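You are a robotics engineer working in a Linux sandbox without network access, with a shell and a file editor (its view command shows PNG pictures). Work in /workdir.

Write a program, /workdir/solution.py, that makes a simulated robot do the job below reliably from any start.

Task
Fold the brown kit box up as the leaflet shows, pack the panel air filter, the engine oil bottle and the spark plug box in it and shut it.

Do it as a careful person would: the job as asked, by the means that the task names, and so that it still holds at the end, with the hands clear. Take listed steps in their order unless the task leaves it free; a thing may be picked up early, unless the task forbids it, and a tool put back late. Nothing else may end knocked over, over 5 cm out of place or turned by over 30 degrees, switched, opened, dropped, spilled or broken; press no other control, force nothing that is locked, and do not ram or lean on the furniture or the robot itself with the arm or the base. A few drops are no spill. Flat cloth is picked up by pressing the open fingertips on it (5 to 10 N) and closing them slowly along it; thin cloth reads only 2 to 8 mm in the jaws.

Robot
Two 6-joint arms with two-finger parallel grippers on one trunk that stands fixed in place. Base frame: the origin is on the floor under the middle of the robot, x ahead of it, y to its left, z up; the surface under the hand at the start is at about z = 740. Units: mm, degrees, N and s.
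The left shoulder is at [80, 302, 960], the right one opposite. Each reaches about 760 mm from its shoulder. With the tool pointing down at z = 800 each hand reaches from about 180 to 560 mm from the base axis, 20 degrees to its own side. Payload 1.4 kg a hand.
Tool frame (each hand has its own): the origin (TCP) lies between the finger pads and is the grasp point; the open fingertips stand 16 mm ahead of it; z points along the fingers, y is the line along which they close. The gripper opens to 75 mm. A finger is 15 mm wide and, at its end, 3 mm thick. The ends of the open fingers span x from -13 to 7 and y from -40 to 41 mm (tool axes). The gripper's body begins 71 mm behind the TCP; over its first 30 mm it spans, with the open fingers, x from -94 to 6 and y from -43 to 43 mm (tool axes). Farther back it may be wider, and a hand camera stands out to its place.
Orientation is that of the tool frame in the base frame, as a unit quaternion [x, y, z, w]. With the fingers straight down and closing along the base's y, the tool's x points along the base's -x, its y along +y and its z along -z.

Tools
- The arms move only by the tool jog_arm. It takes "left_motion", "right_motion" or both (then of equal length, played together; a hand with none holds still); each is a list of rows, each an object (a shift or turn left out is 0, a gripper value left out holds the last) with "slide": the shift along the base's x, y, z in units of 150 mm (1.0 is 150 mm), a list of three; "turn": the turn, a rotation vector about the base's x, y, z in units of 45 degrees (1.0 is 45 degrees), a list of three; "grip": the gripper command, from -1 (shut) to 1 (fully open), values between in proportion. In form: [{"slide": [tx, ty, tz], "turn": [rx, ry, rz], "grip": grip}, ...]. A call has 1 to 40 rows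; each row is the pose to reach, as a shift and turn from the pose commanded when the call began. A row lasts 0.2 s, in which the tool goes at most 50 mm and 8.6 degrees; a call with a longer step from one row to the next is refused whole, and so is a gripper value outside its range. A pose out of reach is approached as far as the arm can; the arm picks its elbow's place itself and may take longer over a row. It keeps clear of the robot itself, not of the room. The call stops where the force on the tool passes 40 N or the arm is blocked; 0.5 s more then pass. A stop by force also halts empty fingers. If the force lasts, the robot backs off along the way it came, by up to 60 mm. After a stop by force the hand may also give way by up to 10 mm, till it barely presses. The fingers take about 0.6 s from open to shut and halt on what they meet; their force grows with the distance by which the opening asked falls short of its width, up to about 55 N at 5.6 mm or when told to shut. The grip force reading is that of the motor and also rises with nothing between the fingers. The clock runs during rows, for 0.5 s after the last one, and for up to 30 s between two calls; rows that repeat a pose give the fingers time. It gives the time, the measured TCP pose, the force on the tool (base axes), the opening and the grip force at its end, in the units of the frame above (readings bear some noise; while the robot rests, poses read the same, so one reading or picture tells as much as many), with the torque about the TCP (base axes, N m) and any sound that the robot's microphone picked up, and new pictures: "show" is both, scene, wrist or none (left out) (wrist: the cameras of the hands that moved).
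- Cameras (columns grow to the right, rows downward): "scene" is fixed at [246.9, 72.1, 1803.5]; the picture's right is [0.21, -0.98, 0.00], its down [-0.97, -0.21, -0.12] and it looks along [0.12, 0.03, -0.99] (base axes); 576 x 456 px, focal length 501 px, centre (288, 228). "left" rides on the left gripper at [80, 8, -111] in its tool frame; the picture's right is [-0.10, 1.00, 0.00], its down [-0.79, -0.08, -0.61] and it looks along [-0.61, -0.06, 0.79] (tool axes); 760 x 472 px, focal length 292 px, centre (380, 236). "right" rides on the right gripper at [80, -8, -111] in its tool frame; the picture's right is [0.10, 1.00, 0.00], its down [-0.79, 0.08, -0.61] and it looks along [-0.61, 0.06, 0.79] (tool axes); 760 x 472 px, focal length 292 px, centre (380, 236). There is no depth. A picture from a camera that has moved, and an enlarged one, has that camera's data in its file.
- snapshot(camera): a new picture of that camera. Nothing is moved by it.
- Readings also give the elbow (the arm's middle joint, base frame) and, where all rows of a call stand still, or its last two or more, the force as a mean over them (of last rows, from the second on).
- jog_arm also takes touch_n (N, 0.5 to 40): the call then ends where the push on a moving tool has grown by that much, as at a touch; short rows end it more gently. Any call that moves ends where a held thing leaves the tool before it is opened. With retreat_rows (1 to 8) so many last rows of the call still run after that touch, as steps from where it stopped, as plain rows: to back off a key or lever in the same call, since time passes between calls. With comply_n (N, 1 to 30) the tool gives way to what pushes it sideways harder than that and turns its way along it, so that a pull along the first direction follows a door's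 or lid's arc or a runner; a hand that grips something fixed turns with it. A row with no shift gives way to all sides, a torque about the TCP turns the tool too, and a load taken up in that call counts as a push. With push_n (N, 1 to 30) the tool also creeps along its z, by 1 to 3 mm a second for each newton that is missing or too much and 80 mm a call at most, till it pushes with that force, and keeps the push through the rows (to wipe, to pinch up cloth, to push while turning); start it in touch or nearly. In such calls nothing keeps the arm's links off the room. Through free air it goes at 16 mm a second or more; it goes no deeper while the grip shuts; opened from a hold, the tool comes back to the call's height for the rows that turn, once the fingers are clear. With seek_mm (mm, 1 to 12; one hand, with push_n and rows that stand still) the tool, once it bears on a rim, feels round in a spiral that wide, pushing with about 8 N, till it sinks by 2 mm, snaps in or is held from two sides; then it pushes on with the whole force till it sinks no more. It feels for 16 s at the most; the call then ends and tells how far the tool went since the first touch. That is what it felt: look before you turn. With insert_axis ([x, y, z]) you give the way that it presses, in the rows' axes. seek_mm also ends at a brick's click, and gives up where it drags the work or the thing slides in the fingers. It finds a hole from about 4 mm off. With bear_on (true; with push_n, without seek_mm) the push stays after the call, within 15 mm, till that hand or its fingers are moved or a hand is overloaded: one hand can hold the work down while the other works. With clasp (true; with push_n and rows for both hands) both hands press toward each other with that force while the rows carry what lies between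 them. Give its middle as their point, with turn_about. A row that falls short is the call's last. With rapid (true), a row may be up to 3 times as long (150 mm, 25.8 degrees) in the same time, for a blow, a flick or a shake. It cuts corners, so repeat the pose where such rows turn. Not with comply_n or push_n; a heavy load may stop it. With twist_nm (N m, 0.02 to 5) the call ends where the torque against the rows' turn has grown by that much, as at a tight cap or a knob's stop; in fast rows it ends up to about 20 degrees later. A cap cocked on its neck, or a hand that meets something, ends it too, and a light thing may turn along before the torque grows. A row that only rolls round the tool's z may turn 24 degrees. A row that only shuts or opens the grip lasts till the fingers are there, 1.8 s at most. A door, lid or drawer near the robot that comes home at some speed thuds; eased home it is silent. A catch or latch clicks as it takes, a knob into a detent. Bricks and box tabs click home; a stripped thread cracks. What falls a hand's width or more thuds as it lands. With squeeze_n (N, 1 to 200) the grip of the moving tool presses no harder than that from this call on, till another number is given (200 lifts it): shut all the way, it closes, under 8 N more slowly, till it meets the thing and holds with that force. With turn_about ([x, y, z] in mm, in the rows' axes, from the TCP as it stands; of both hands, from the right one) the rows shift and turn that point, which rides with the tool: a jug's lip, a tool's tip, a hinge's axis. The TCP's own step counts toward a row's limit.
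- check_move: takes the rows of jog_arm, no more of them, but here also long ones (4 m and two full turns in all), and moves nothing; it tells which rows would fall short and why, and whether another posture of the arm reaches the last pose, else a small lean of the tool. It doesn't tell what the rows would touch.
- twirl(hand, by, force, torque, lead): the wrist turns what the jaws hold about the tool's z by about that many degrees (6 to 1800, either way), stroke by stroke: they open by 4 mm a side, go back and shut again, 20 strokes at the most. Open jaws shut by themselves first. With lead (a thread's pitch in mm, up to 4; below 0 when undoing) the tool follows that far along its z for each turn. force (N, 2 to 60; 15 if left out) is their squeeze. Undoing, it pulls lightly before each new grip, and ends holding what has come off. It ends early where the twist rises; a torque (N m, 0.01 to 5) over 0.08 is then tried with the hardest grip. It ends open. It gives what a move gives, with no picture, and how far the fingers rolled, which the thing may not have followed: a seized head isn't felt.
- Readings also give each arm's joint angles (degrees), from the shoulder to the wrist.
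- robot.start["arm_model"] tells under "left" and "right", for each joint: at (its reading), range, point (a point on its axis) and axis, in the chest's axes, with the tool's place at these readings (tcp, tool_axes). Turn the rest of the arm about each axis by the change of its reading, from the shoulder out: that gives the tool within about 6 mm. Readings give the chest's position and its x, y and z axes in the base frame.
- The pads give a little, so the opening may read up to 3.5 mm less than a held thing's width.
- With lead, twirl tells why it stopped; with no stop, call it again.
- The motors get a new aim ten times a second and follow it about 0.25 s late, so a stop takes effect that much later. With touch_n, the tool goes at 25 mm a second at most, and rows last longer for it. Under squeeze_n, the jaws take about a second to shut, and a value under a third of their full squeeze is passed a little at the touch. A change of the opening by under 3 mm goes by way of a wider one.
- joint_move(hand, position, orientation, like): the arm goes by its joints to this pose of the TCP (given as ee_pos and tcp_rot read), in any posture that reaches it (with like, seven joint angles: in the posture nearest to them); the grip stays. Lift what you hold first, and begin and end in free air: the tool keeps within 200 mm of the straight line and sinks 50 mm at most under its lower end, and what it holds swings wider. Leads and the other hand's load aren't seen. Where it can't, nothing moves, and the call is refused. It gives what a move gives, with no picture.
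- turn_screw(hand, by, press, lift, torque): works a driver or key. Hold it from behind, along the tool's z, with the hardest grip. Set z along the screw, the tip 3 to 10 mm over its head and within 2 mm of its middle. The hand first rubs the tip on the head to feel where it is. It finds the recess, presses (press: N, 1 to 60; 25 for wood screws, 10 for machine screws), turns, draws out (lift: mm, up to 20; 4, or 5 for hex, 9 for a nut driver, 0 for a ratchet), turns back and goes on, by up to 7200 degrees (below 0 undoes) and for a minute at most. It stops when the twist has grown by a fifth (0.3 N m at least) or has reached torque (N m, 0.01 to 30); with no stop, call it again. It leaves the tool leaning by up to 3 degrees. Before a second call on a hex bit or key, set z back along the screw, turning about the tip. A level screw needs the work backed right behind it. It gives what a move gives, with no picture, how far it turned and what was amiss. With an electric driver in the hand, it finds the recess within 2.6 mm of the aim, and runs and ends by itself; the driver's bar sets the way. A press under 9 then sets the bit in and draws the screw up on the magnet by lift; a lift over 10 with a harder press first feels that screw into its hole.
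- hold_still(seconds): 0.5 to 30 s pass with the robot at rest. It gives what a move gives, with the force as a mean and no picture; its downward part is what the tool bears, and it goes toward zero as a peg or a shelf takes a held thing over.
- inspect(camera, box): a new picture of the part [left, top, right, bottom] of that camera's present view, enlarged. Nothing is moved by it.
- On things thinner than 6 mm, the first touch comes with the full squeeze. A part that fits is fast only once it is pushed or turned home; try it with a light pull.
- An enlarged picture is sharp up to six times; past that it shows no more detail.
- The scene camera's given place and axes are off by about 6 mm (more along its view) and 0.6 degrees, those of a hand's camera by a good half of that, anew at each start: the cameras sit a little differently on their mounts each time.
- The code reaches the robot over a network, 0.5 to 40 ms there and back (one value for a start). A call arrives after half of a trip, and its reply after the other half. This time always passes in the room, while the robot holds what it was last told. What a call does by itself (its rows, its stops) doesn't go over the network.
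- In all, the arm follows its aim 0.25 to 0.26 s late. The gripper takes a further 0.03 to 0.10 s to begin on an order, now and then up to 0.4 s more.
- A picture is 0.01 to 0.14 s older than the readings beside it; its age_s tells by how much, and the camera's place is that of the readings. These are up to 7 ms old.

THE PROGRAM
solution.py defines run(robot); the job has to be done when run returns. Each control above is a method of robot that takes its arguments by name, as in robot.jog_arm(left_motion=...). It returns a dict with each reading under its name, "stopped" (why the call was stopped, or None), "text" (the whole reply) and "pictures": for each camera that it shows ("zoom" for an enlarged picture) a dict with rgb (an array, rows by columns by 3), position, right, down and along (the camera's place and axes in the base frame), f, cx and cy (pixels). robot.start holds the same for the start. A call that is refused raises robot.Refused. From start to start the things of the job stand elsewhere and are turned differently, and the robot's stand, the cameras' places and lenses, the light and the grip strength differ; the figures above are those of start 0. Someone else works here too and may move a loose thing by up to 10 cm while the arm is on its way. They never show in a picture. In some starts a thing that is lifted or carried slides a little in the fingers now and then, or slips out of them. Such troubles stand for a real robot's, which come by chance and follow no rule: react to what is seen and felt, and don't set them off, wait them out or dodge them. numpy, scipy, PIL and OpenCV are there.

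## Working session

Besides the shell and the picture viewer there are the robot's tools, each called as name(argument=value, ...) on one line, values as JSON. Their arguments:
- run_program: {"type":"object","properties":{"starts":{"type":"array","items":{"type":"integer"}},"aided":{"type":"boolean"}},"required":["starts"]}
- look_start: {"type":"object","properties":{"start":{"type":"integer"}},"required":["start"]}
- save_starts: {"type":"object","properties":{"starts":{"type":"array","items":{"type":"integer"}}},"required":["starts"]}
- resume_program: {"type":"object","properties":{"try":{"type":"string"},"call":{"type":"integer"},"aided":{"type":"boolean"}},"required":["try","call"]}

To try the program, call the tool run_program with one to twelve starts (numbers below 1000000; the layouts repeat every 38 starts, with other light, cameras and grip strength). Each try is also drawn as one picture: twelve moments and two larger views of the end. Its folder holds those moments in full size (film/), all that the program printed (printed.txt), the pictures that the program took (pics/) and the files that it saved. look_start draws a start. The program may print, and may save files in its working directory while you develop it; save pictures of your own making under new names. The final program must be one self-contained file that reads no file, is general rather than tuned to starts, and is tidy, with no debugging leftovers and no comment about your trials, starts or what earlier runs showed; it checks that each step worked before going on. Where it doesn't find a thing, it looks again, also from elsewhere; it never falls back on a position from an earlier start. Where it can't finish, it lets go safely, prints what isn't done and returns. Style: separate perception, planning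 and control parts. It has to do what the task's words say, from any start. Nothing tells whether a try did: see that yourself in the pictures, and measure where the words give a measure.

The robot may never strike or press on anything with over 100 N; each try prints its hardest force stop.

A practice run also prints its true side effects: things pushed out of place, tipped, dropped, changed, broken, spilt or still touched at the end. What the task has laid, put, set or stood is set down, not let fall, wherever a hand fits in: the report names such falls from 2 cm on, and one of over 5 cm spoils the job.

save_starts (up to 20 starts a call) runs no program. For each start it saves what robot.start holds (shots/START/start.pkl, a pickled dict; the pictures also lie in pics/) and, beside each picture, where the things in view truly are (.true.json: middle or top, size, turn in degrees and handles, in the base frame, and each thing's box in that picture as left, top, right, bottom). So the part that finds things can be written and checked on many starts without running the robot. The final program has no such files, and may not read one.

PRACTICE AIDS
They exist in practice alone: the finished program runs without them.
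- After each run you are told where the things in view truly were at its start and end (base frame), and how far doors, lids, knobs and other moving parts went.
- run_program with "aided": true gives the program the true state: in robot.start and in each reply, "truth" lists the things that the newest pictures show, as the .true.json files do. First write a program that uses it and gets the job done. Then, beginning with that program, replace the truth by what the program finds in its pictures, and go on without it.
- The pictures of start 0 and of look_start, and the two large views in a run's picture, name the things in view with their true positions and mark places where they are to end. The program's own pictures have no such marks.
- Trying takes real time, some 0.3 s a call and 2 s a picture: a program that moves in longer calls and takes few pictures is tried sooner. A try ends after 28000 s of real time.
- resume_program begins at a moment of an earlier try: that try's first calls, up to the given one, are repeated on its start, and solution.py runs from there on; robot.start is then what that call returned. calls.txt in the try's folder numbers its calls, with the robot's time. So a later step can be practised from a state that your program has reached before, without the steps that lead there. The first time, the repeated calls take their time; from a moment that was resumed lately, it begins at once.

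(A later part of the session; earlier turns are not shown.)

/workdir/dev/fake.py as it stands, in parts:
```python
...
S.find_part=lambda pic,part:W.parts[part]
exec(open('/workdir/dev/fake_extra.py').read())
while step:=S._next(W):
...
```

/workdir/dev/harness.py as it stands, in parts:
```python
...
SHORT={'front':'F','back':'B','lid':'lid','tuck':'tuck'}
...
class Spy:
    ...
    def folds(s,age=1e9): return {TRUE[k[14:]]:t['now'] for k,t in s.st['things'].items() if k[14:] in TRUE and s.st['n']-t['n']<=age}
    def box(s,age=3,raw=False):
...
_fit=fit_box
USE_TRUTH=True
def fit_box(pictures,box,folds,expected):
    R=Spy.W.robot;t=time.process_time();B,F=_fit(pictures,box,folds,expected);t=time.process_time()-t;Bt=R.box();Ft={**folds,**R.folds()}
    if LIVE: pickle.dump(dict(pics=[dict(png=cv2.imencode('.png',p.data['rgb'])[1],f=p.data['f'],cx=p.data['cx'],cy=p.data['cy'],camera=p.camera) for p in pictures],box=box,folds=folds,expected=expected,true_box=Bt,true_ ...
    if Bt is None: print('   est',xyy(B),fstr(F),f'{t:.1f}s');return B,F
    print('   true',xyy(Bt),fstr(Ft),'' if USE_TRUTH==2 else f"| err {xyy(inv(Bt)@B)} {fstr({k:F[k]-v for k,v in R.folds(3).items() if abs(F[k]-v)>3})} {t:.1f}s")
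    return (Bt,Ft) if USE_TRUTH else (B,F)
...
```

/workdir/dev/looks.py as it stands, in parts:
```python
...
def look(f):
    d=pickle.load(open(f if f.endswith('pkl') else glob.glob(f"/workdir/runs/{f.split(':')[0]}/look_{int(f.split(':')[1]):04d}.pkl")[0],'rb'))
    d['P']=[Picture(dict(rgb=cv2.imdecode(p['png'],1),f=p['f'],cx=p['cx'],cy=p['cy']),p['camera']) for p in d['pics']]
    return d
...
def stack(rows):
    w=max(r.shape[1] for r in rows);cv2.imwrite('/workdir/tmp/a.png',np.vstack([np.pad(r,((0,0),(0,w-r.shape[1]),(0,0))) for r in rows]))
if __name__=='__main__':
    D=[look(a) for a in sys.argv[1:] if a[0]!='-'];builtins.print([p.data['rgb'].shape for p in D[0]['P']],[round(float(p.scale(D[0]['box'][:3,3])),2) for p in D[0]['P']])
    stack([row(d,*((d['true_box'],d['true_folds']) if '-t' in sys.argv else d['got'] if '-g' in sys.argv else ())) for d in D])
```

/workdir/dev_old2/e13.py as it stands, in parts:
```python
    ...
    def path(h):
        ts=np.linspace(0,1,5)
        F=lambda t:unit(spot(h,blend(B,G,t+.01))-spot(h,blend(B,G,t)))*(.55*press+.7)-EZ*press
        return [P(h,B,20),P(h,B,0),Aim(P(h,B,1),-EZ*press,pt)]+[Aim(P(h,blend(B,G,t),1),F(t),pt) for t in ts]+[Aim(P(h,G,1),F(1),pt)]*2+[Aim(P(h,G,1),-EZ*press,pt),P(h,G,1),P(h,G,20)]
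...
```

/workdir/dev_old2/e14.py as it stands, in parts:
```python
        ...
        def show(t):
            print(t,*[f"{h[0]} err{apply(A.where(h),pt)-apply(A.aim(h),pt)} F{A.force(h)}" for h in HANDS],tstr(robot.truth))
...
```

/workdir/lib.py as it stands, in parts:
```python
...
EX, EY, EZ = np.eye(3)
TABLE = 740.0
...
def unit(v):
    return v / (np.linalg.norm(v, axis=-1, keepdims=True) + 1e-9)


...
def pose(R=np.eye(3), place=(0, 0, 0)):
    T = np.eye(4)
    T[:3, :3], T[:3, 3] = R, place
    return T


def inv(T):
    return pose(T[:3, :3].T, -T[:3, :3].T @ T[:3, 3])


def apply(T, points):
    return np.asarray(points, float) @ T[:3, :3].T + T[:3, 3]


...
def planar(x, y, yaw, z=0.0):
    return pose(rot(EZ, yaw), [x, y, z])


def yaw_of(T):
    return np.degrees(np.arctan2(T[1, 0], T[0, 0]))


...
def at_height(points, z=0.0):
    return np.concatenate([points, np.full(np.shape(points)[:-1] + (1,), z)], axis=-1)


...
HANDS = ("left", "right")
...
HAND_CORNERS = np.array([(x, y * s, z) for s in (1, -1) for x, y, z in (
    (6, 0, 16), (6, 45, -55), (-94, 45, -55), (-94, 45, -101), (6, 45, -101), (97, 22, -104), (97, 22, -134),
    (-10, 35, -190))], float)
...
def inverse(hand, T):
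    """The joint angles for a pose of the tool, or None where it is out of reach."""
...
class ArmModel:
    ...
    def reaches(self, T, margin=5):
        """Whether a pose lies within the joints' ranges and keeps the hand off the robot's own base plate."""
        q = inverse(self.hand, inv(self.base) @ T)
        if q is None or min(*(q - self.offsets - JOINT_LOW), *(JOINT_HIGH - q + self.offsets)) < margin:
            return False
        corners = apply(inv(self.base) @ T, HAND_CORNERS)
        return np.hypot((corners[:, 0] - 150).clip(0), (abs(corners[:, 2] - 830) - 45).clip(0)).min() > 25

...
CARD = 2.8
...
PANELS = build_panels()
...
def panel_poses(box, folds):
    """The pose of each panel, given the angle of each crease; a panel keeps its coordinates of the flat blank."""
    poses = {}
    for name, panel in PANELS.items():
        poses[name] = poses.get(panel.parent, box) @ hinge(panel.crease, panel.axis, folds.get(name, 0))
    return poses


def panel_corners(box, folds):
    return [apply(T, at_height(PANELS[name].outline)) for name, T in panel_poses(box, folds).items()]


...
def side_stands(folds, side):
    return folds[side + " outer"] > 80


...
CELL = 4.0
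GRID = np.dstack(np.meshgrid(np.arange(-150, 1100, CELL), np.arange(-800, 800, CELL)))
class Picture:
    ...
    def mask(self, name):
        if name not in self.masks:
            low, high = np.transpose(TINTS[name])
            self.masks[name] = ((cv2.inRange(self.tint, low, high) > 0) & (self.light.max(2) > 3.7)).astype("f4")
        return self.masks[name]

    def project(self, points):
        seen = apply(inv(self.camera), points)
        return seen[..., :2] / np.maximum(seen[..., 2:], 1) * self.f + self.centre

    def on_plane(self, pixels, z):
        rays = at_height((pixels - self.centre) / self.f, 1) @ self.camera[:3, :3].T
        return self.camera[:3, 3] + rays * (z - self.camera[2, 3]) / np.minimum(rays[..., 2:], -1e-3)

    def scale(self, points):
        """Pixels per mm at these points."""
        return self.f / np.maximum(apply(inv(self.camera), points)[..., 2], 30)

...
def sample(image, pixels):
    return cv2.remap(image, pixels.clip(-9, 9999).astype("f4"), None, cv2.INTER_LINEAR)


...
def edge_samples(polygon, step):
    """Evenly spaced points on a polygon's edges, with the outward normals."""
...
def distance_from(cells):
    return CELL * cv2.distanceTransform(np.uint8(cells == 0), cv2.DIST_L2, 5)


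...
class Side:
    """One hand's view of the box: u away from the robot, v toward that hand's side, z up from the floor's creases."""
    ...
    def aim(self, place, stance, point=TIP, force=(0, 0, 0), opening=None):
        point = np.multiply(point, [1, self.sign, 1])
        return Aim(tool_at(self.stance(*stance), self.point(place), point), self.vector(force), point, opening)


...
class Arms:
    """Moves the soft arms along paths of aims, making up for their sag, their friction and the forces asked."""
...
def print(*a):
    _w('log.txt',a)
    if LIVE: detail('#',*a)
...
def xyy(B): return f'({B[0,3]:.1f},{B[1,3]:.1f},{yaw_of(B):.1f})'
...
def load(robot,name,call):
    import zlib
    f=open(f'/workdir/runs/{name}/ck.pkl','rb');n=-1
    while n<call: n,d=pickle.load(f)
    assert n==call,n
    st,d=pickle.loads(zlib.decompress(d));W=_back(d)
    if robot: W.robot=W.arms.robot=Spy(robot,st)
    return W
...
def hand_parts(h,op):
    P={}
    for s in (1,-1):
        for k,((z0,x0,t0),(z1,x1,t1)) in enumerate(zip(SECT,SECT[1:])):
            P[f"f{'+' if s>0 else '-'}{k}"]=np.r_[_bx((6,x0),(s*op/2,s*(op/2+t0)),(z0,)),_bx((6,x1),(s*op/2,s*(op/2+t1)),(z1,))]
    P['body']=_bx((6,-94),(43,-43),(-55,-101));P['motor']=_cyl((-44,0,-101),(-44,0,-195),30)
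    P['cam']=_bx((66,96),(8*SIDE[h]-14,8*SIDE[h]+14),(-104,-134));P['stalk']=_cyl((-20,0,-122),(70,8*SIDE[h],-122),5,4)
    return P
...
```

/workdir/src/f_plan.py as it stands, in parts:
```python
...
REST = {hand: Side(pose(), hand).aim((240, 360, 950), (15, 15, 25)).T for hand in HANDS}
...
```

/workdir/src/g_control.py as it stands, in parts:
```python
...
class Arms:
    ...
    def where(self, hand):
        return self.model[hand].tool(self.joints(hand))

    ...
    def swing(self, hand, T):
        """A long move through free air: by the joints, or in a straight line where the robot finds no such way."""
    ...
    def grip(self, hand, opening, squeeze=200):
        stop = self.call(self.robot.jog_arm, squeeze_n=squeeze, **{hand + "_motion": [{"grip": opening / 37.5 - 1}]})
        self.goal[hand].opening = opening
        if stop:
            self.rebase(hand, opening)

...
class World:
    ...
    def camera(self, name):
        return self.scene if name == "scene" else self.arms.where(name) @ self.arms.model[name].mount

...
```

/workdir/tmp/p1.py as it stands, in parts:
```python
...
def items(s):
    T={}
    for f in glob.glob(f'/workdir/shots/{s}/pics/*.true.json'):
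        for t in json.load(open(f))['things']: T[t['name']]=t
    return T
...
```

View /workdir/tmp/a.png

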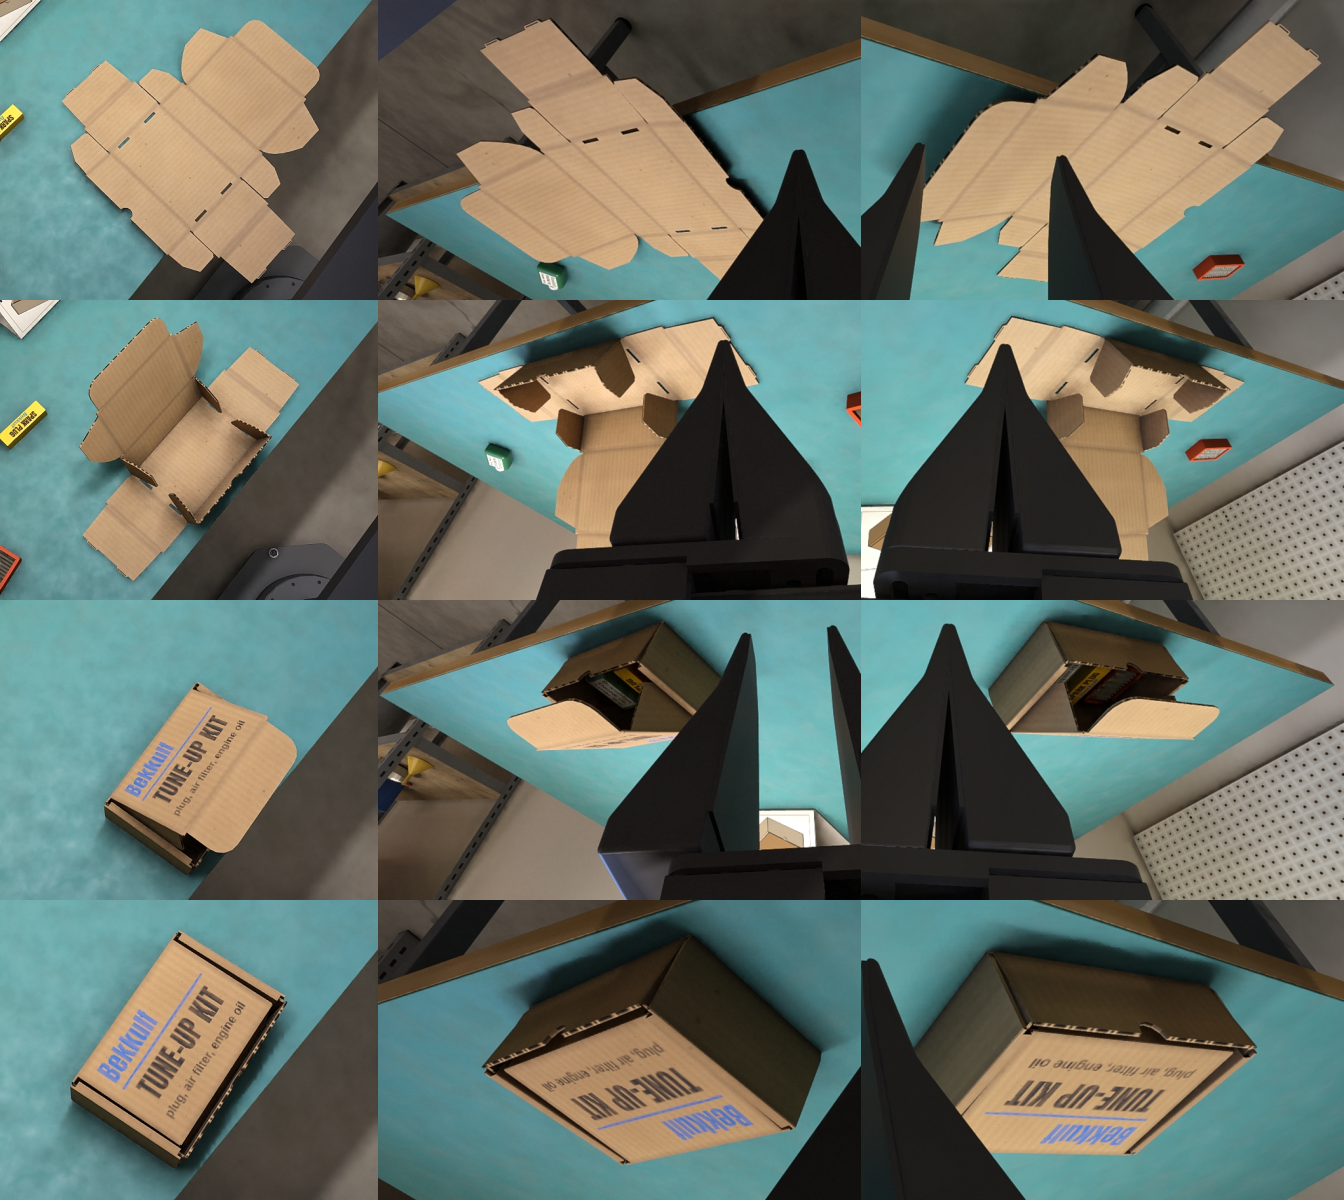

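```bash
cd /workdir; cat > tmp/q2.py <<'E'
import sys;sys.path.insert(0,'/workdir')
from lib import *
st=pickle.load(open('/workdir/shots/26/start.pkl','rb'))
A=Arms(type('R',(),dict(start=st)));M=A.model['right'].mount
def pts(B,f): return np.concatenate([apply(T,at_height(edge_samples(PANELS[n].outline,10)[0])) for n,T in panel_poses(B,f).items()])
P={'cross':pts(planar(410,0,180,741),{'lid':18}),'crossup':pts(planar(410,0,180,741),{'back':76,'front':80}),'face':pts(planar(430,0,-90,741),{'front':80,'back':85}),}
occ=np.zeros((472,760),'u1')
for k,v in hand_parts('right',0).items():
    if k[0]=='f' or k=='body':
        Q=apply(inv(M),v);cv2.fillPoly(occ,[cv2.convexHull(np.int32(Q[:,:2]/Q[:,2:]*292+[380,236]))],1)
occ=cv2.dilate(occ,np.ones((13,13),'u1'));res=[]
for x,y,z,p,l,t in itertools.product((240,270),(330,360,390),(950,1000),(15,25,35,45),(0,10,20),(0,12,25,40)):
    T=Side(pose(),'right').aim((x,y,z),(p,l,t)).T;C=T@M;o=[]
    if not A.model['right'].reaches(T,14) or apply(T,[-44,0,-166])[1]<-420 or apply(T,HAND_CORNERS)[:,1].min()<-470: continue
    for k,Q in P.items():
        Q=apply(inv(C),Q);px=Q[:,:2]/Q[:,2:]*292+[380,236];o.append(sample(1-occ.astype('f4'),px[None]).mean())
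    res.append((round(sum(o),2),np.round(o,2).tolist(),(x,y,z),(p,l,t),inverse('right',T).round().tolist(),C[:3,3].round().tolist()))
for r in sorted(res)[::-1][:8]: builtins.print(f'{r[0]:.2f}',*r[2:])
E
python3 tmp/q2.py
```

```text
3.00 (270, 390, 1000) (15, 0, 12) [-24.0, -13.0, 107.0, 74.0, 81.0, -35.0] [165.0, -421.0, 1102.0]
3.00 (270, 360, 1000) (35, 0, 25) [-31.0, -27.0, 120.0, 66.0, 62.0, -51.0] [148.0, -426.0, 1059.0]
3.00 (270, 360, 950) (35, 10, 25) [-36.0, -19.0, 126.0, 62.0, 55.0, -54.0] [153.0, -435.0, 1006.0]
3.00 (270, 330, 1000) (35, 0, 25) [-22.0, -32.0, 122.0, 64.0, 65.0, -41.0] [148.0, -396.0, 1059.0]
3.00 (240, 390, 1000) (25, 0, 12) [-34.0, -26.0, 117.0, 71.0, 72.0, -43.0] [119.0, -424.0, 1082.0]
3.00 (240, 360, 1000) (45, 0, 25) [-48.0, -35.0, 126.0, 72.0, 47.0, -67.0] [111.0, -429.0, 1034.0]
3.00 (240, 360, 1000) (35, 0, 25) [-37.0, -32.0, 122.0, 72.0, 60.0, -57.0] [118.0, -426.0, 1059.0]
3.00 (240, 360, 1000) (25, 0, 12) [-25.0, -30.0, 119.0, 71.0, 75.0, -35.0] [119.0, -394.0, 1082.0]
```

```bash
cd /workdir; cat > src/e_fit.py <<'E'
# ======================================================================================================
# Perception: the box at any stage of folding
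# ======================================================================================================
# A state of the box is an array: x, y and yaw of its floor, then the angle of each crease.

CREASES = list(PANELS)[1:]
EDGE_STEP, RASTER_MIDDLE = 7, 300


def raster_of_panels():
    """The number of the panel at each square millimetre of the flat blank, or -1."""
    raster = np.full((2 * RASTER_MIDDLE,) * 2, -1, "i4")
    for number, panel in enumerate(PANELS.values()):
        cv2.fillPoly(raster, [np.int32(panel.outline + RASTER_MIDDLE + 0.5)], number)
    return raster


def panel_at(points, raster=raster_of_panels()):
    cells = np.int32((points[..., :2] + RASTER_MIDDLE + 0.5).clip(0, 2 * RASTER_MIDDLE - 1))
    return raster[cells[..., 1], cells[..., 0]]


def sample_panel_edges():
    """Points on all panels' edges, their outward normals, their panels, and the panels beyond them."""
    samples = [edge_samples(panel.outline, EDGE_STEP) for panel in PANELS.values()]
    points, normals = (at_height(np.concatenate(column)) for column in zip(*samples))
    owners = np.repeat(range(len(samples)), [len(each[0]) for each in samples])
    return points, normals, owners, panel_at(points + 3.2 * normals)


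EDGE_POINTS, EDGE_NORMALS, EDGE_OWNERS, EDGE_NEIGHBOURS = sample_panel_edges()


def unpack(state):
    return planar(*state[:3], TABLE + CARD / 2), dict(zip(CREASES, state[3:]))


def stacked_poses(state):
    return np.array(list(panel_poses(*unpack(state)).values()))


def place_on_panels(poses, owners, points):
    return np.einsum("nij,nj->ni", poses[owners, :3, :3], points) + poses[owners, :3, 3]


class BoxView:
    """A picture, made ready for comparing states of the box with it."""
    SHRINK = 3

    def __init__(self, picture, table):
        self.picture = picture
        rows, columns = picture.light.shape[:2]
        ground = picture.on_plane(np.dstack(np.meshgrid(range(columns), range(rows))), TABLE)
        over_table = sample(np.float32(distance_from(~table) > 12), (ground[..., :2] - GRID[0, 0]) / CELL)
        cardlike = over_table * (0.3 + 0.7 * picture.mask("card")) - 1.3 * picture.mask("table")
        self.cardlike = np.ascontiguousarray(cv2.blur(cardlike, (self.SHRINK,) * 2)[::self.SHRINK, ::self.SHRINK])

    def cover(self, corners):
        """The area of card less that of bare table which the panels cover, in square millimetres."""
        shape = np.zeros_like(self.cardlike)
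        pixels = np.int32(self.picture.project(np.concatenate(corners)) * 16 / self.SHRINK)
        for outline in np.split(pixels, np.cumsum([len(each) for each in corners[:-1]])):
            cv2.fillPoly(shape, [outline], 1, shift=4)
        return np.vdot(shape, self.cardlike) * (self.SHRINK / self.picture.scale(corners[0][0])) ** 2

    def visible_edges(self, poses):
        """The edge points in view, leaving out flat creases: their numbers, and their places on the faces that show."""
        into = np.linalg.inv(poses)
        eyes = into[:, :3] @ self.picture.camera[:, 3]
        points = EDGE_POINTS + CARD / 2 * np.sign(eyes[EDGE_OWNERS, 2:]) * EZ
        rays = (place_on_panels(poses, EDGE_OWNERS, points) - self.picture.camera[:3, 3]) @ poses[:, :3, :3]
        shares = -eyes[:, 2:] / (rays[..., 2] + 1e-9)
        hit = panel_at(eyes[:, None] + shares[..., None] * rays) == np.arange(len(poses))[:, None]
        hidden = (hit & (0 < shares) & (shares < 0.998)).any(0)
        level = (poses[EDGE_OWNERS, :3, 2] * poses[EDGE_NEIGHBOURS, :3, 2]).sum(1) > 0.8
        shown = np.flatnonzero(~hidden & ~(level & (EDGE_NEIGHBOURS >= 0)))
        return shown, points[shown]

    def match(self, poses, reach):
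        """For the edge points in view: panel, place on it, the pixel of the best edge nearby, normal and strength."""
        shown, points = self.visible_edges(poses)
        owners = EDGE_OWNERS[shown]
        pixels, onward = (self.picture.project(place_on_panels(poses, owners, each))
                          for each in (points, points + np.cross(EZ, EDGE_NORMALS[shown])))
        along = unit(onward - pixels)
        across, steps = along[:, ::-1] * [-1, 1], np.arange(-reach, reach + 0.1, 0.5)
        lines = pixels[:, None] + steps[:, None] * across[:, None]
        slope = sum(sign * sample(self.picture.light, lines + (sign * across + k * along)[:, None])
                    for sign in (0.7, -0.7) for k in (-2, 0, 2)) / 3
        inside = sample(np.ones(self.picture.light.shape[:2], "f4")[6:, 6:], lines - 3) == 1
        contrast = np.linalg.norm(slope, axis=2) * inside / (1 + (steps / reach) ** 2)
        best = contrast.argmax(1)
        return owners, points, lines[range(len(best)), best], across, np.tanh((contrast.max(1) / 0.12) ** 2)


def cover(views, state):
    corners = panel_corners(*unpack(state))
    return sum(view.cover(corners) for view in views)


def edge_strengths(views, state):
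    poses = stacked_poses(state)
    return np.concatenate([view.match(poses, 3)[-1] for view in views])


def likeness(views, state):
    return cover(views, state) + 8 * EDGE_STEP * (edge_strengths(views, state) - 0.45).sum()


def shift_to_cover(views, state):
    """Slides and turns the box till it covers the card in the pictures best."""
    moves, best = np.eye(3, len(state)) * [[1], [1], [0.5]], cover(views, state)
    for step in (32, 16, 8, 4):
        while True:
            tried = max(((cover(views, each), each) for each in state + step * np.r_[moves, -moves]), key=lambda t: t[0])
            if tried[0] <= best:
                break
            best, state = tried
    return state


def fit_edges(views, state, reaches):
    """Draws the box's edges onto those in the pictures. Each picture may shift a little, the first one least."""
    start = x = np.r_[state, np.zeros(2 * len(views))]
    spread = np.r_[20, 20, 10, np.full(len(CREASES), 5.0), 0.05, 0.05, np.full(2 * len(views) - 2, 0.5)]

    def misfit(x):
        poses, shifts = stacked_poses(x[:len(state)]), x[len(state):].reshape(-1, 2)
        gaps = [((view.picture.project(place_on_panels(poses, owners, points)) + shift - pixels) * normals).sum(1)
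                for view, shift, (owners, points, pixels, normals, _) in zip(views, shifts, matches)]
        gaps = np.concatenate(gaps)
        return np.r_[weights * gaps / np.hypot(1, gaps / (0.3 * reach)), (x - start) / spread]

    for reach in reaches:
        matches = [view.match(stacked_poses(x[:len(state)]), reach) for view in views]
        weights = np.concatenate([match[-1] for match in matches])
        x = least_squares(misfit, x, x_scale=spread, max_nfev=8).x
    return x[:len(state)]


def scan_crease(views, state, name):
    """Tries one crease at all angles; it is changed only where that fits clearly better."""
    at_crease = np.arange(len(state)) == 3 + CREASES.index(name)
    best = max((np.where(at_crease, angle, state) for angle in range(0, 121, 6)), key=lambda each: likeness(views, each))
    return best if likeness(views, best) > likeness(views, state) + 200 else state


def fit_box(pictures, table, box, folds, expected):
    """The box's pose and folds. The expected folds may have come about wholly, by half or not at all."""
    views, fits = [BoxView(picture, table) for picture in pictures], []
    for share in (1, 0.5, 0) if expected else (1,):
        angles = [folds[name] + share * (expected.get(name, folds[name]) - folds[name]) for name in CREASES]
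        starts = [np.r_[box[:2, 3], yaw_of(box) + turn, angles] for turn in (0, 45, -45, 90, -90)]
        state = max((shift_to_cover(views, start) for start in starts), key=lambda each: cover(views, each))
        state = fit_edges(views, state, (14, 8, 5))
        for name in expected:
            state = scan_crease(views, state, name)
        fits.append(fit_edges(views, state, (8, 5, 4)))
    return unpack(max(fits, key=lambda state: likeness(views, state)))


E
./ed <<'E'
sub('aim((240, 360, 950), (15, 15, 25)).T','aim((240, 360, 1000), (25, 0, 12)).T')
sub('fit_box(pictures, self.box, self.folds, expected)','fit_box(pictures, self.table, self.box, self.folds, expected)')
sub('''                self.swing(hand, REST[hand])

''','''                self.swing(hand, REST[hand])
                if self.goal[hand].opening > 0:
                    self.grip(hand, 0)

''')
sub('dict.fromkeys(PANELS, 0.0)','dict.fromkeys(CREASES, 0.0)')
E
sed -i 's/def fit_box(pictures,box,folds,expected)/def fit_box(pictures,table,box,folds,expected)/; s/_fit(pictures,box,folds,expected)/_fit(pictures,table,box,folds,expected)/' dev/harness.py
cat > dev/ev.py <<'E'
# ev.py glob [-a] : estimator on saved looks
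import sys,os;os.environ['OMP_NUM_THREADS']=os.environ['OPENBLAS_NUM_THREADS']='1';sys.path.insert(0,'/workdir/dev')
from looks import *
import multiprocessing,zlib
cv2.setNumThreads(1)
def table(f):
    n,d=pickle.load(open(os.path.dirname(f)+'/ck.pkl','rb'));return pickle.loads(zlib.decompress(d))[1][2]['table']
def one(f):
    d=look(f)
    if d['true_box'] is None: return None
    t=time.process_time();B,F=S._fit(d['P'],table(f),d['box'],d['folds'],d['expected'])[:2];t=time.process_time()-t
    E=inv(d['true_box'])@B;return f,np.r_[E[:2,3],yaw_of(E)],{k:F[k]-d['true_folds'][k] for k in d['fresh']},t,(B,F),d['true_folds']
if __name__=='__main__':
    fs=sorted(sum((glob.glob(f'/workdir/runs/{a}.pkl' if '/' in a else f'/workdir/runs/{a}*/look_*.pkl') for a in sys.argv[1:] if a[0]!='-'),[]))
    R=[r for r in multiprocessing.Pool(2).map(one,fs,1) if r];pickle.dump(R,open('/workdir/tmp/ev.pkl','wb'))
    for f,e,F,t,_,T in R:
        bad={k:v for k,v in F.items() if abs(v)>(12 if 'rim' in k or 'inner' in k else 7 if 'ear' in k else 4)}
        if bad or abs(e[:2]).max()>2 or abs(e[2])>1 or '-a' in sys.argv: builtins.print(re.sub('.*runs/|start|look_0*|.pkl','',f),e,' '.join(f'{SHORT[k]}={T[k]:.0f}{v:+.0f}' for k,v in bad.items()))
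    E=np.array([r[1] for r in R]);builtins.print(len(R),'median',np.median(E,0).round(2).tolist(),'p90',np.percentile(abs(E),90,0).round(2).tolist(),'t',np.mean([r[3] for r in R]).round(1))
E
./mk ''; time python3 dev/ev.py 079_start4 078
```

```text
078_26/370 [ 0.6 -0.5  0.1] LBe=90-12
079_4/90 [ -93.2   54.9 -111.3] tuck=-0-7 Lw=0-10 Rw=0-19 lid=0-16 RBe=0-8 B=-0+12 RFe=0-9
079_4/103 [ -56.7   82.3 -121.9] tuck=0-7 Lw=0-7 Rw=0-10 lid=-0-15 RBe=0+9 B=0+12
079_4/124 [ -53.9   94.  -126.4] tuck=0-7 Lw=0-9 lid=-0-12 RBe=0-14 B=0+11 Ro=-0+7 F=12-14 RFe=0-8
079_4/144 [ -58.1   71.  -117.3] tuck=1+8 Rw=0+12 lid=18-14 RBe=0-9 Ro=-0-7 F=12+7
079_4/297 [-0.7 -1.1  0.1] Ri=87-17 Rt=93+23
079_4/346 [-0.2 -1.  -0. ] Li=100+14
079_4/397 [-0.  -1.8  0.1] Rw=88+25 Ro=90+7 Li=100+12 RFe=90+11
079_4/421 [ -0.5  -4.1 179.9] RBe=90+12 RFe=90+11
23 median [-0.2, -0.46, 0.03] p90 [56.17, 67.82, 120.97] t 2.5
real	0m30.135s
user	0m58.787s
sys	0m0.414s
```

```bash
cd /workdir; cat > dev/dbg.py <<'E'
import sys;sys.path.insert(0,'/workdir/dev')
from ev import *
rows=[]
for a in sys.argv[1:]:
    r,n=a.split('/');f=f"/workdir/runs/{r.replace('_','_start')}/look_{int(n):04d}.pkl";d=look(f);V=[BoxView(p,table(f)) for p in d['P']];B,F=one(f)[4]
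    st=lambda B,F:np.r_[B[:2,3],yaw_of(B),[F[k] for k in CREASES]]
    for nm,s in (('true',st(d['true_box'],d['true_folds'])),('got',st(B,F))): builtins.print(a,nm,s[:3],[int(cover([v],s)) for v in V],[round(float(edge_strengths([v],s).mean()),2) for v in V],int(likeness(V,s)))
    builtins.print('prior',xyy(d['box']))
    ev=[cv2.resize(np.uint8(np.dstack([v.cardlike*100+130]*3).clip(0,255)),(200,140)) for v in V[:2]]
    rows.append(np.hstack([row(d,B,F,280),np.vstack(ev)]))
stack(rows)
E
python3 dev/dbg.py 079_4/103
```

```text
079_4/103 true [415.3  -0.6 176.2] [72643, 24961, 46665] [1.0, 0.79, 0.77] 159573
079_4/103 got [466.4 -86.5  54.3] [67581, 43344, 59219] [0.16, 0.32, 0.19] 161518
prior (420.0,-0.0,180.0)
```

View /workdir/tmp/a.png

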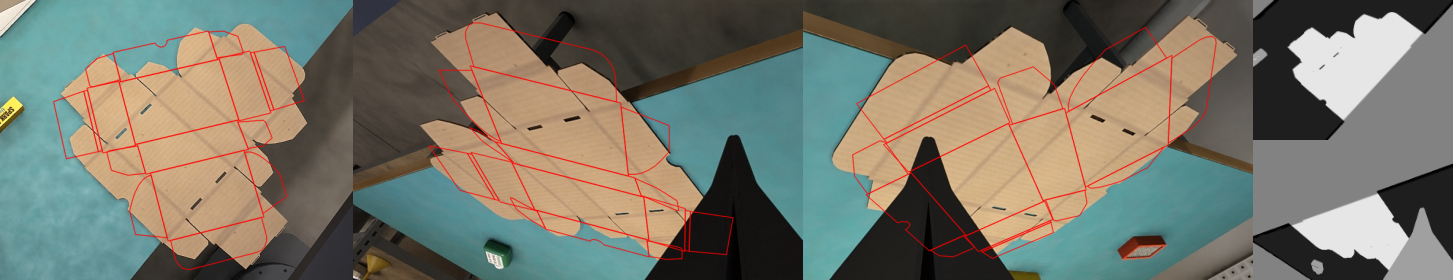

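```bash
cd /workdir; ./ed <<'E'
sub('''    def __init__(self, picture, table):
        self.picture = picture
''','''    def __init__(self, picture, table, box):
        self.picture, self.cell_area = picture, (self.SHRINK / picture.scale(box[:3, 3])) ** 2
''')
sub('(self.SHRINK / self.picture.scale(corners[0][0])) ** 2','self.cell_area')
sub('BoxView(picture, table) for','BoxView(picture, table, box) for')
sub('''        starts = [np.r_[box[:2, 3], yaw_of(box) + turn, angles] for turn in (0, 45, -45, 90, -90)]
        state = max((shift_to_cover(views, start) for start in starts), key=lambda each: cover(views, each))
''','''        places = [shift_to_cover(views, np.r_[box[:2, 3], yaw_of(box) + turn, angles]) for turn in (0, 45, -45, 90, -90)]
        state = max(places, key=lambda each: cover(views, each) - 30 * abs(each[2] - yaw_of(box)))
''')
sub('''        for name in expected:
            state = scan_crease''','''        for name in filter(loose_creases(state).__contains__, expected):
            state = scan_crease''')
sub('''    spread = np.r_[20, 20, 10, np.full(len(CREASES), 5.0), 0.05''','''    play = np.where(np.isin(CREASES, loose_creases(state)), 5, 0.05)
    spread = np.r_[20, 20, 10, play, 0.05''')
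sub('''def stacked_poses(state):''','''def loose_creases(state):
    """The creases that aren't held by a standing side wall."""
    folds = unpack(state)[1]
    return [name for name in CREASES if not any(side_stands(folds, side) and name in square_side(side) for side in HANDS)]


def stacked_poses(state):''')
sub('''class Part(NamedTuple):''','''def square_side(side):
    return {f"{side} {name}": 90 for name in ("front ear", "back ear", "outer", "rim", "inner")}


class Part(NamedTuple):''')
sub('''            square = {f"{hand} {name}": 90 for name in ("front ear", "back ear", "outer", "rim", "inner")}
''','')
sub('{**square, "front": 85','{**square_side(hand), "front": 85')
E
sed -i 's/BoxView(p,table(f))/BoxView(p,table(f),d["box"])/' dev/dbg.py; ./mk ''; time python3 dev/ev.py 079 076 078 080 081
```

```text
multiprocessing.pool.RemoteTraceback: 
"""
Traceback (most recent call last):
  File "/workdir/dev/ev.py", line 11, in one
    t=time.process_time();B,F=S._fit(d['P'],table(f),d['box'],d['folds'],d['expected'])[:2];t=time.process_time()-t
                                            ~~~~~^^^
  File "/workdir/dev/ev.py", line 7, in table
    n,d=pickle.load(open(os.path.dirname(f)+'/ck.pkl','rb'));return pickle.loads(zlib.decompress(d))[1][2]['table']
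                    ~~~~^^^^^^^^^^^^^^^^^^^^^^^^^^^^^^^^^^^
FileNotFoundError: [Errno 2] No such file or directory: '/workdir/runs/081_start13/ck.pkl'
"""

The above exception was the direct cause of the following exception:

Traceback (most recent call last):
  File "/workdir/dev/ev.py", line 15, in <module>
    R=[r for r in multiprocessing.Pool(2).map(one,fs,1) if r];pickle.dump(R,open('/workdir/tmp/ev.pkl','wb'))
                  ~~~~~~~~~~~~~~~~~~~~~~~~~~~^^^^^^^^^^
FileNotFoundError: [Errno 2] No such file or directory: '/workdir/runs/081_start13/ck.pkl'

real	3m42.343s
user	7m17.173s
sys	0m2.829s
```

```bash
cd /workdir; ls; wc -l src/*.py; cat mk; cat src/a_geometry.py src/b_arm.py
```

```text
dev
dev_old1
dev_old2
dt
ed
lg
lib.py
mk
pics
runs
sd
shots
solution.py
src
start0
tmp
  106 src/a_geometry.py
  147 src/b_arm.py
   97 src/c_box.py
  207 src/d_see.py
  168 src/e_fit.py
  203 src/f_plan.py
  271 src/g_control.py
  561 src/h_skills.py
   89 src/i_job.py
 1849 total
#!/bin/bash
# usage: ./mk 'python settings' [extra files]   |   ./mk final
cd /workdir
if [ "$1" = final ]; then cat src/*.py > solution.py; else s="$1"; shift; (cat src/*.py dev/harness.py "$@"; echo "$s") > solution.py; fi
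(cat src/*.py dev/harness.py dev/geom.py) > lib.py
python3 -c "import solution" && python3 -m pyflakes solution.py 2>/dev/null | head
"""Folds the kit box from its flat blank, packs the three service parts and shuts the lid.

The parts below are: models (geometry, arm, box), perception, planning, control (arms, skills) and the job.
Units are mm, degrees, N and s. A pose is a 4 x 4 matrix, in the base frame unless something else is said.
"""
import collections
import contextlib
import itertools
import re
from typing import NamedTuple

import cv2
import numpy as np
from scipy.optimize import least_squares
from scipy.spatial.transform import Rotation

# ======================================================================================================
# Models: geometry
# ======================================================================================================

EX, EY, EZ = np.eye(3)
TABLE = 740.0


def sin(degrees):
    return np.sin(np.radians(degrees))


def cos(degrees):
    return np.cos(np.radians(degrees))


def unit(v):
    return v / (np.linalg.norm(v, axis=-1, keepdims=True) + 1e-9)


def rotvec(v):
    return cv2.Rodrigues(np.asarray(v, float))[0]


def rot(axis, degrees):
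    return rotvec(np.asarray(axis, float) * np.radians(degrees))


def log_rot(R):
    return Rotation.from_matrix(R).as_rotvec()


def pose(R=np.eye(3), place=(0, 0, 0)):
    T = np.eye(4)
    T[:3, :3], T[:3, 3] = R, place
    return T


def inv(T):
    return pose(T[:3, :3].T, -T[:3, :3].T @ T[:3, 3])


def apply(T, points):
    return np.asarray(points, float) @ T[:3, :3].T + T[:3, 3]


def hinge(point, axis, degrees):
    R = rot(axis, degrees)
    return pose(R, point - R @ np.asarray(point, float))


def planar(x, y, yaw, z=0.0):
    return pose(rot(EZ, yaw), [x, y, z])


def yaw_of(T):
    return np.degrees(np.arctan2(T[1, 0], T[0, 0]))


def raised(T, height):
    return pose(place=height * EZ) @ T


def drawn_back(T, distance):
    return T @ pose(place=-distance * EZ)


def small_pose(x):
    return pose(rotvec(np.radians(x[3:6])), x[:3])


def pose_gap(A, B):
    """The shift and the turn from A to B, in A's axes."""
    D = inv(A) @ B
    return np.r_[D[:3, 3], np.degrees(log_rot(D[:3, :3]))]


def apart(A, B):
    """The distance and the angle between two poses."""
    return np.linalg.norm(pose_gap(A, B).reshape(2, 3), axis=1)


def blend(A, B, t):
    return A @ small_pose(t * pose_gap(A, B))


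def at_height(points, z=0.0):
    return np.concatenate([points, np.full(np.shape(points)[:-1] + (1,), z)], axis=-1)


# ======================================================================================================
# Models: the arms
# ======================================================================================================

HANDS = ("left", "right")
SIDE = {"left": 1.0, "right": -1.0}
SHOULDER = {hand: np.array([60, 300 * s, 960]) for hand, s in SIDE.items()}
DOWN = np.diag([-1.0, 1.0, -1.0])
TIP = (0, 0, 16)
JOINT_LOW = np.array([-148, -88, 25, -88, 2, -110.0])
JOINT_HIGH = np.array([173, 118, 175, 88, 178, 110.0])
JOINT_ZERO = np.array([0, 0, 90, 0, 90, 0.0])
JOINT_POINTS = np.array([[0, 0, 0], [20, 0, 0], [20, 0, 264], [265, 0, 324], [339, 0, 324], [374.3, 0, 324]])
LINK_MASSES = ((1, 1.5, (20, 0, 132)), (2, 1.0, (140, 0, 318)), (3, 0.47, (320, 0, 360)),
               (4, 0.4, (342, 0, 326)), (5, 0.7, (420, 0, 320)))
MOTOR_GIVE = np.array([0.17, 0.15, 0.11, 3.4, 4.3, 4.8])  # degrees per N m, seen in the readings
LINK_GIVE = np.array([0.12, 0.03, 0.10, 0.35, 0.4, 0.45])  # degrees per N m, not seen in them
DEAD_BAND = np.array([0.08, 0.18, 0.16, 0.3, 0.33, 0.35])  # degrees by which friction holds a joint back
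HAND_CORNERS = np.array([(x, y * s, z) for s in (1, -1) for x, y, z in (
    (6, 0, 16), (6, 45, -55), (-94, 45, -55), (-94, 45, -101), (6, 45, -101), (97, 22, -104), (97, 22, -134),
    (-10, 35, -190))], float)


def other(hand):
    return HANDS[hand == "left"]


def tool_at(R, place, point=TIP):
    """The pose of the tool, turned by R, that brings one of its points to a place."""
    return pose(R, np.asarray(place, float) - R @ np.asarray(point, float))


def joint_axes(hand):
    return np.array([-SIDE[hand] * EZ, EY, EY, EY, SIDE[hand] * EZ, -SIDE[hand] * EX])


def link_poses(hand, q):
    turns = map(hinge, JOINT_POINTS + SHOULDER[hand], joint_axes(hand), q - JOINT_ZERO)
    return list(itertools.accumulate(turns, np.matmul))


def forward(hand, q):
    return link_poses(hand, q)[-1] @ pose(np.c_[-EZ, EY, EX], SHOULDER[hand] + [505.3, 0, 280])


def inverse(hand, T):
    """The joint angles for a pose of the tool, or None where it is out of reach."""
    s = SIDE[hand]
    wrist = apply(T, [-44, 0, -166.3]) - SHOULDER[hand]
    heading = np.degrees(np.arctan2(wrist[1], wrist[0]))
    R = rot(EZ, -heading) @ T[:3, :3]
    swing = np.degrees(np.arcsin(np.clip(R[1, 2], -1, 1)))
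    pitch = np.degrees(np.arctan2(-R[2, 2], R[0, 2]))
    rest = rot(EZ, -swing) @ rot(EY, -pitch) @ R
    roll = np.degrees(np.arctan2(rest[2, 1], rest[1, 1]))
    out, up = np.hypot(wrist[0], wrist[1]) - 20 - 74 * cos(pitch), wrist[2] + 74 * sin(pitch)
    upper, fore, span = 264.0, np.hypot(245, 60), np.hypot(out, up)
    if not abs(upper - fore) < span < upper + fore:
        return None
    lean = np.degrees(np.arctan2(out, up) - np.arccos((upper**2 + span**2 - fore**2) / (2 * upper * span)))
    elbow = np.degrees(np.arccos((span**2 - upper**2 - fore**2) / (2 * upper * fore)) + np.arctan2(60, 245))
    return np.array([-s * heading, lean, elbow, pitch - lean - elbow + 90, 90 + s * swing, -s * roll])


def joint_lines(hand, links):
    points = [apply(link, point) for link, point in zip(links, JOINT_POINTS + SHOULDER[hand])]
    return np.array(points), np.array([link[:3, :3] @ axis for link, axis in zip(links, joint_axes(hand))])


def joint_torques(hand, q, wrench):
    """The joint torques (N m) that match a force and a torque (N mm) at the TCP."""
    points, axes = joint_lines(hand, link_poses(hand, q))
    return np.c_[np.cross(axes, forward(hand, q)[:3, 3] - points), axes] @ wrench / 1000


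def gravity_torques(hand, q):
    links = link_poses(hand, q)
    points, axes = joint_lines(hand, links)
    torques, borne, moment = np.zeros(6), 0.0, np.zeros(3)
    for j, mass, centre in LINK_MASSES[::-1]:
        borne += mass
        moment += mass * apply(links[j], SHOULDER[hand] + centre)
        lever = moment - borne * points[j]
        torques[j] = 9.81e-3 * (lever[0] * axes[j, 1] - lever[1] * axes[j, 0])
    return torques


class ArmModel:
    """Where an arm's tool and camera truly are for given motor readings, learnt from views of the blank.

    The parameters are the shoulder's pose, the joints' offsets, the camera's mount and the joints' sag.
    """
    MEAN = np.r_[np.zeros(18), 0, 0.02, 0.06, 0.4, 0.3, 0]
    SPREAD = np.r_[20, 20, 10, 1, 1, 0.3, 2, 1, 1, 4, 4, 4, 4, 4, 6, 0.35, 0.35, 0.35, 0.01, 0.02, 0.04, 0.1, 0.2, 0.01]
    PLAY = np.array([0, 0, 0, 0.08, 0.08, 0])
    VIEW_NOISE = np.array([0.5, 0.5, 0.4, 0.12, 0.12, 0.12])

    def __init__(self, hand, given_mount):
        self.hand, self.given_mount = hand, given_mount
        self.set(self.MEAN)

    def set(self, x):
        foot = pose(place=SHOULDER[self.hand] - 40 * EZ)
        self.x, self.offsets, self.sag = x, x[6:12], x[18:]
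        self.base = foot @ small_pose(x[:6]) @ inv(foot)
        self.mount = self.given_mount @ small_pose(x[12:18])

    def bend(self, torques):
        return self.offsets + self.sag * torques + self.PLAY * np.tanh(torques / 0.03)

    def tool(self, q, torques=None):
        torques = gravity_torques(self.hand, q) if torques is None else torques
        return self.base @ forward(self.hand, q + self.bend(torques))

    def joints(self, T):
        q = inverse(self.hand, inv(self.base) @ T)
        return None if q is None else q - self.bend(gravity_torques(self.hand, q - self.offsets))

    def reaches(self, T, margin=5):
        """Whether a pose lies within the joints' ranges and keeps the hand off the robot's own base plate."""
        q = inverse(self.hand, inv(self.base) @ T)
        if q is None or min(*(q - self.offsets - JOINT_LOW), *(JOINT_HIGH - q + self.offsets)) < margin:
            return False
        corners = apply(inv(self.base) @ T, HAND_CORNERS)
        return np.hypot((corners[:, 0] - 150).clip(0), (abs(corners[:, 2] - 830) - 45).clip(0)).min() > 25

    def learn(self, views):
        """Fits the parameters to pairs of joint readings and measured camera poses."""
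        loads = [gravity_torques(self.hand, q) for q, _ in views]

        def misfit(x):
            self.set(x)
            gaps = [pose_gap(self.tool(q, load), camera @ inv(self.mount)) for (q, camera), load in zip(views, loads)]
            return np.r_[np.ravel(gaps / self.VIEW_NOISE), (x - self.MEAN) / self.SPREAD]

        self.set(least_squares(misfit, self.x + 1e-3, method="lm", x_scale=self.SPREAD).x)


def room_between(models, poses):
    """The least gap between the two hands and wrists, taken as balls, for poses that are within reach."""
    balls, radii = [], np.array([35, 55, 38])
    for hand, T in poses.items():
        wrist = models[hand].base @ link_poses(hand, inverse(hand, inv(models[hand].base) @ T))[3]
        balls.append(np.r_[apply(T, [(-44, 0, -150), (-55, 0, -78)]), apply(wrist, [SHOULDER[hand] + [399, 0, 390]])])
    return (np.linalg.norm(balls[0][:, None] - balls[1], axis=2) - radii - radii[:, None]).min()
```

```bash
cd /workdir; timeout 560 python3 dev/ev.py 079 076 078 080 2>&1 | tail -60
```

```text
076_26/325 [ 0.5 -0.2  0. ] LFe=93-90
076_26/391 [ 0.6 -0.4  0.1] Li=46+20 Lt=34-20
076_37/325 [ 0.7  0.2 -0. ] LFe=90-29
076_37/375 [-0.7 -0.8  0.3] RFe=102-59
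076_9/324 [ 0.1 -0.5  0. ] LFe=88-20
076_9/434 [ 0.9 -1.2  0.1] Lt=34-26 Li=46+24
079_37/343 [ 0.2 -0.3  0.1] LFe=98-54 Lt=30-21 Li=68+20
079_37/396 [ 20.5  34.9 -23.8] F=92-80 LFe=88-55 B=76+5 Lo=30+39 RBe=79+28 Lt=-10+32 LBe=98-62 Li=144-111 lid=-2-5 Lw=-1+4 tuck=-1-6
079_37/404 [ 42.6 -28.7   2.9] Ro=6+5 B=63+11 Lo=30+8 RBe=79-13 lid=-4+5 Lw=-1+10
079_37/413 [ 37.7 -18.2  -6.1] LFe=88+8 B=63+6 RBe=79-10 lid=-5-7 Lw=-1-9
079_37/421 [ 37.5 -11.6 -12. ] RFe=101-8 RBe=79-12 lid=-4-7
079_37/429 [ 39.3 -20.2  -3.6] LFe=88+7 B=64+8 RBe=79-7 lid=-4-12 Lw=-1-5
079_37/437 [ 54.3 -59.7   6.5] F=92-8 Ro=6+9 RBe=79+18 Lw=-1-9
079_4/297 [-0.2 -1.4  0.3] Ri=87-21 Rt=93+27
079_4/421 [ 0.1 -1.9  0.1] Lw=89+6
079_6/320 [-0.2 -0.8  0.1] Lt=77+13
079_6/394 [ 42.9 -31.8  18.2] F=91+17 Ro=41+37 RBe=86-50 Rt=-10+29 RFe=91-55 Ri=132-96
079_6/404 [ 228.4 -233.1   17.4] 
079_6/416 [   8.7 -208.9   -0.3] 
079_6/428 [  10.5 -209.    -0.1] 
079_6/440 [   8.4 -208.9   -0.2] 
079_6/452 [   7.7 -208.9   -0.3] 
208 median [0.17, -0.25, 0.03] p90 [1.04, 1.22, 0.19] t 2.1
```

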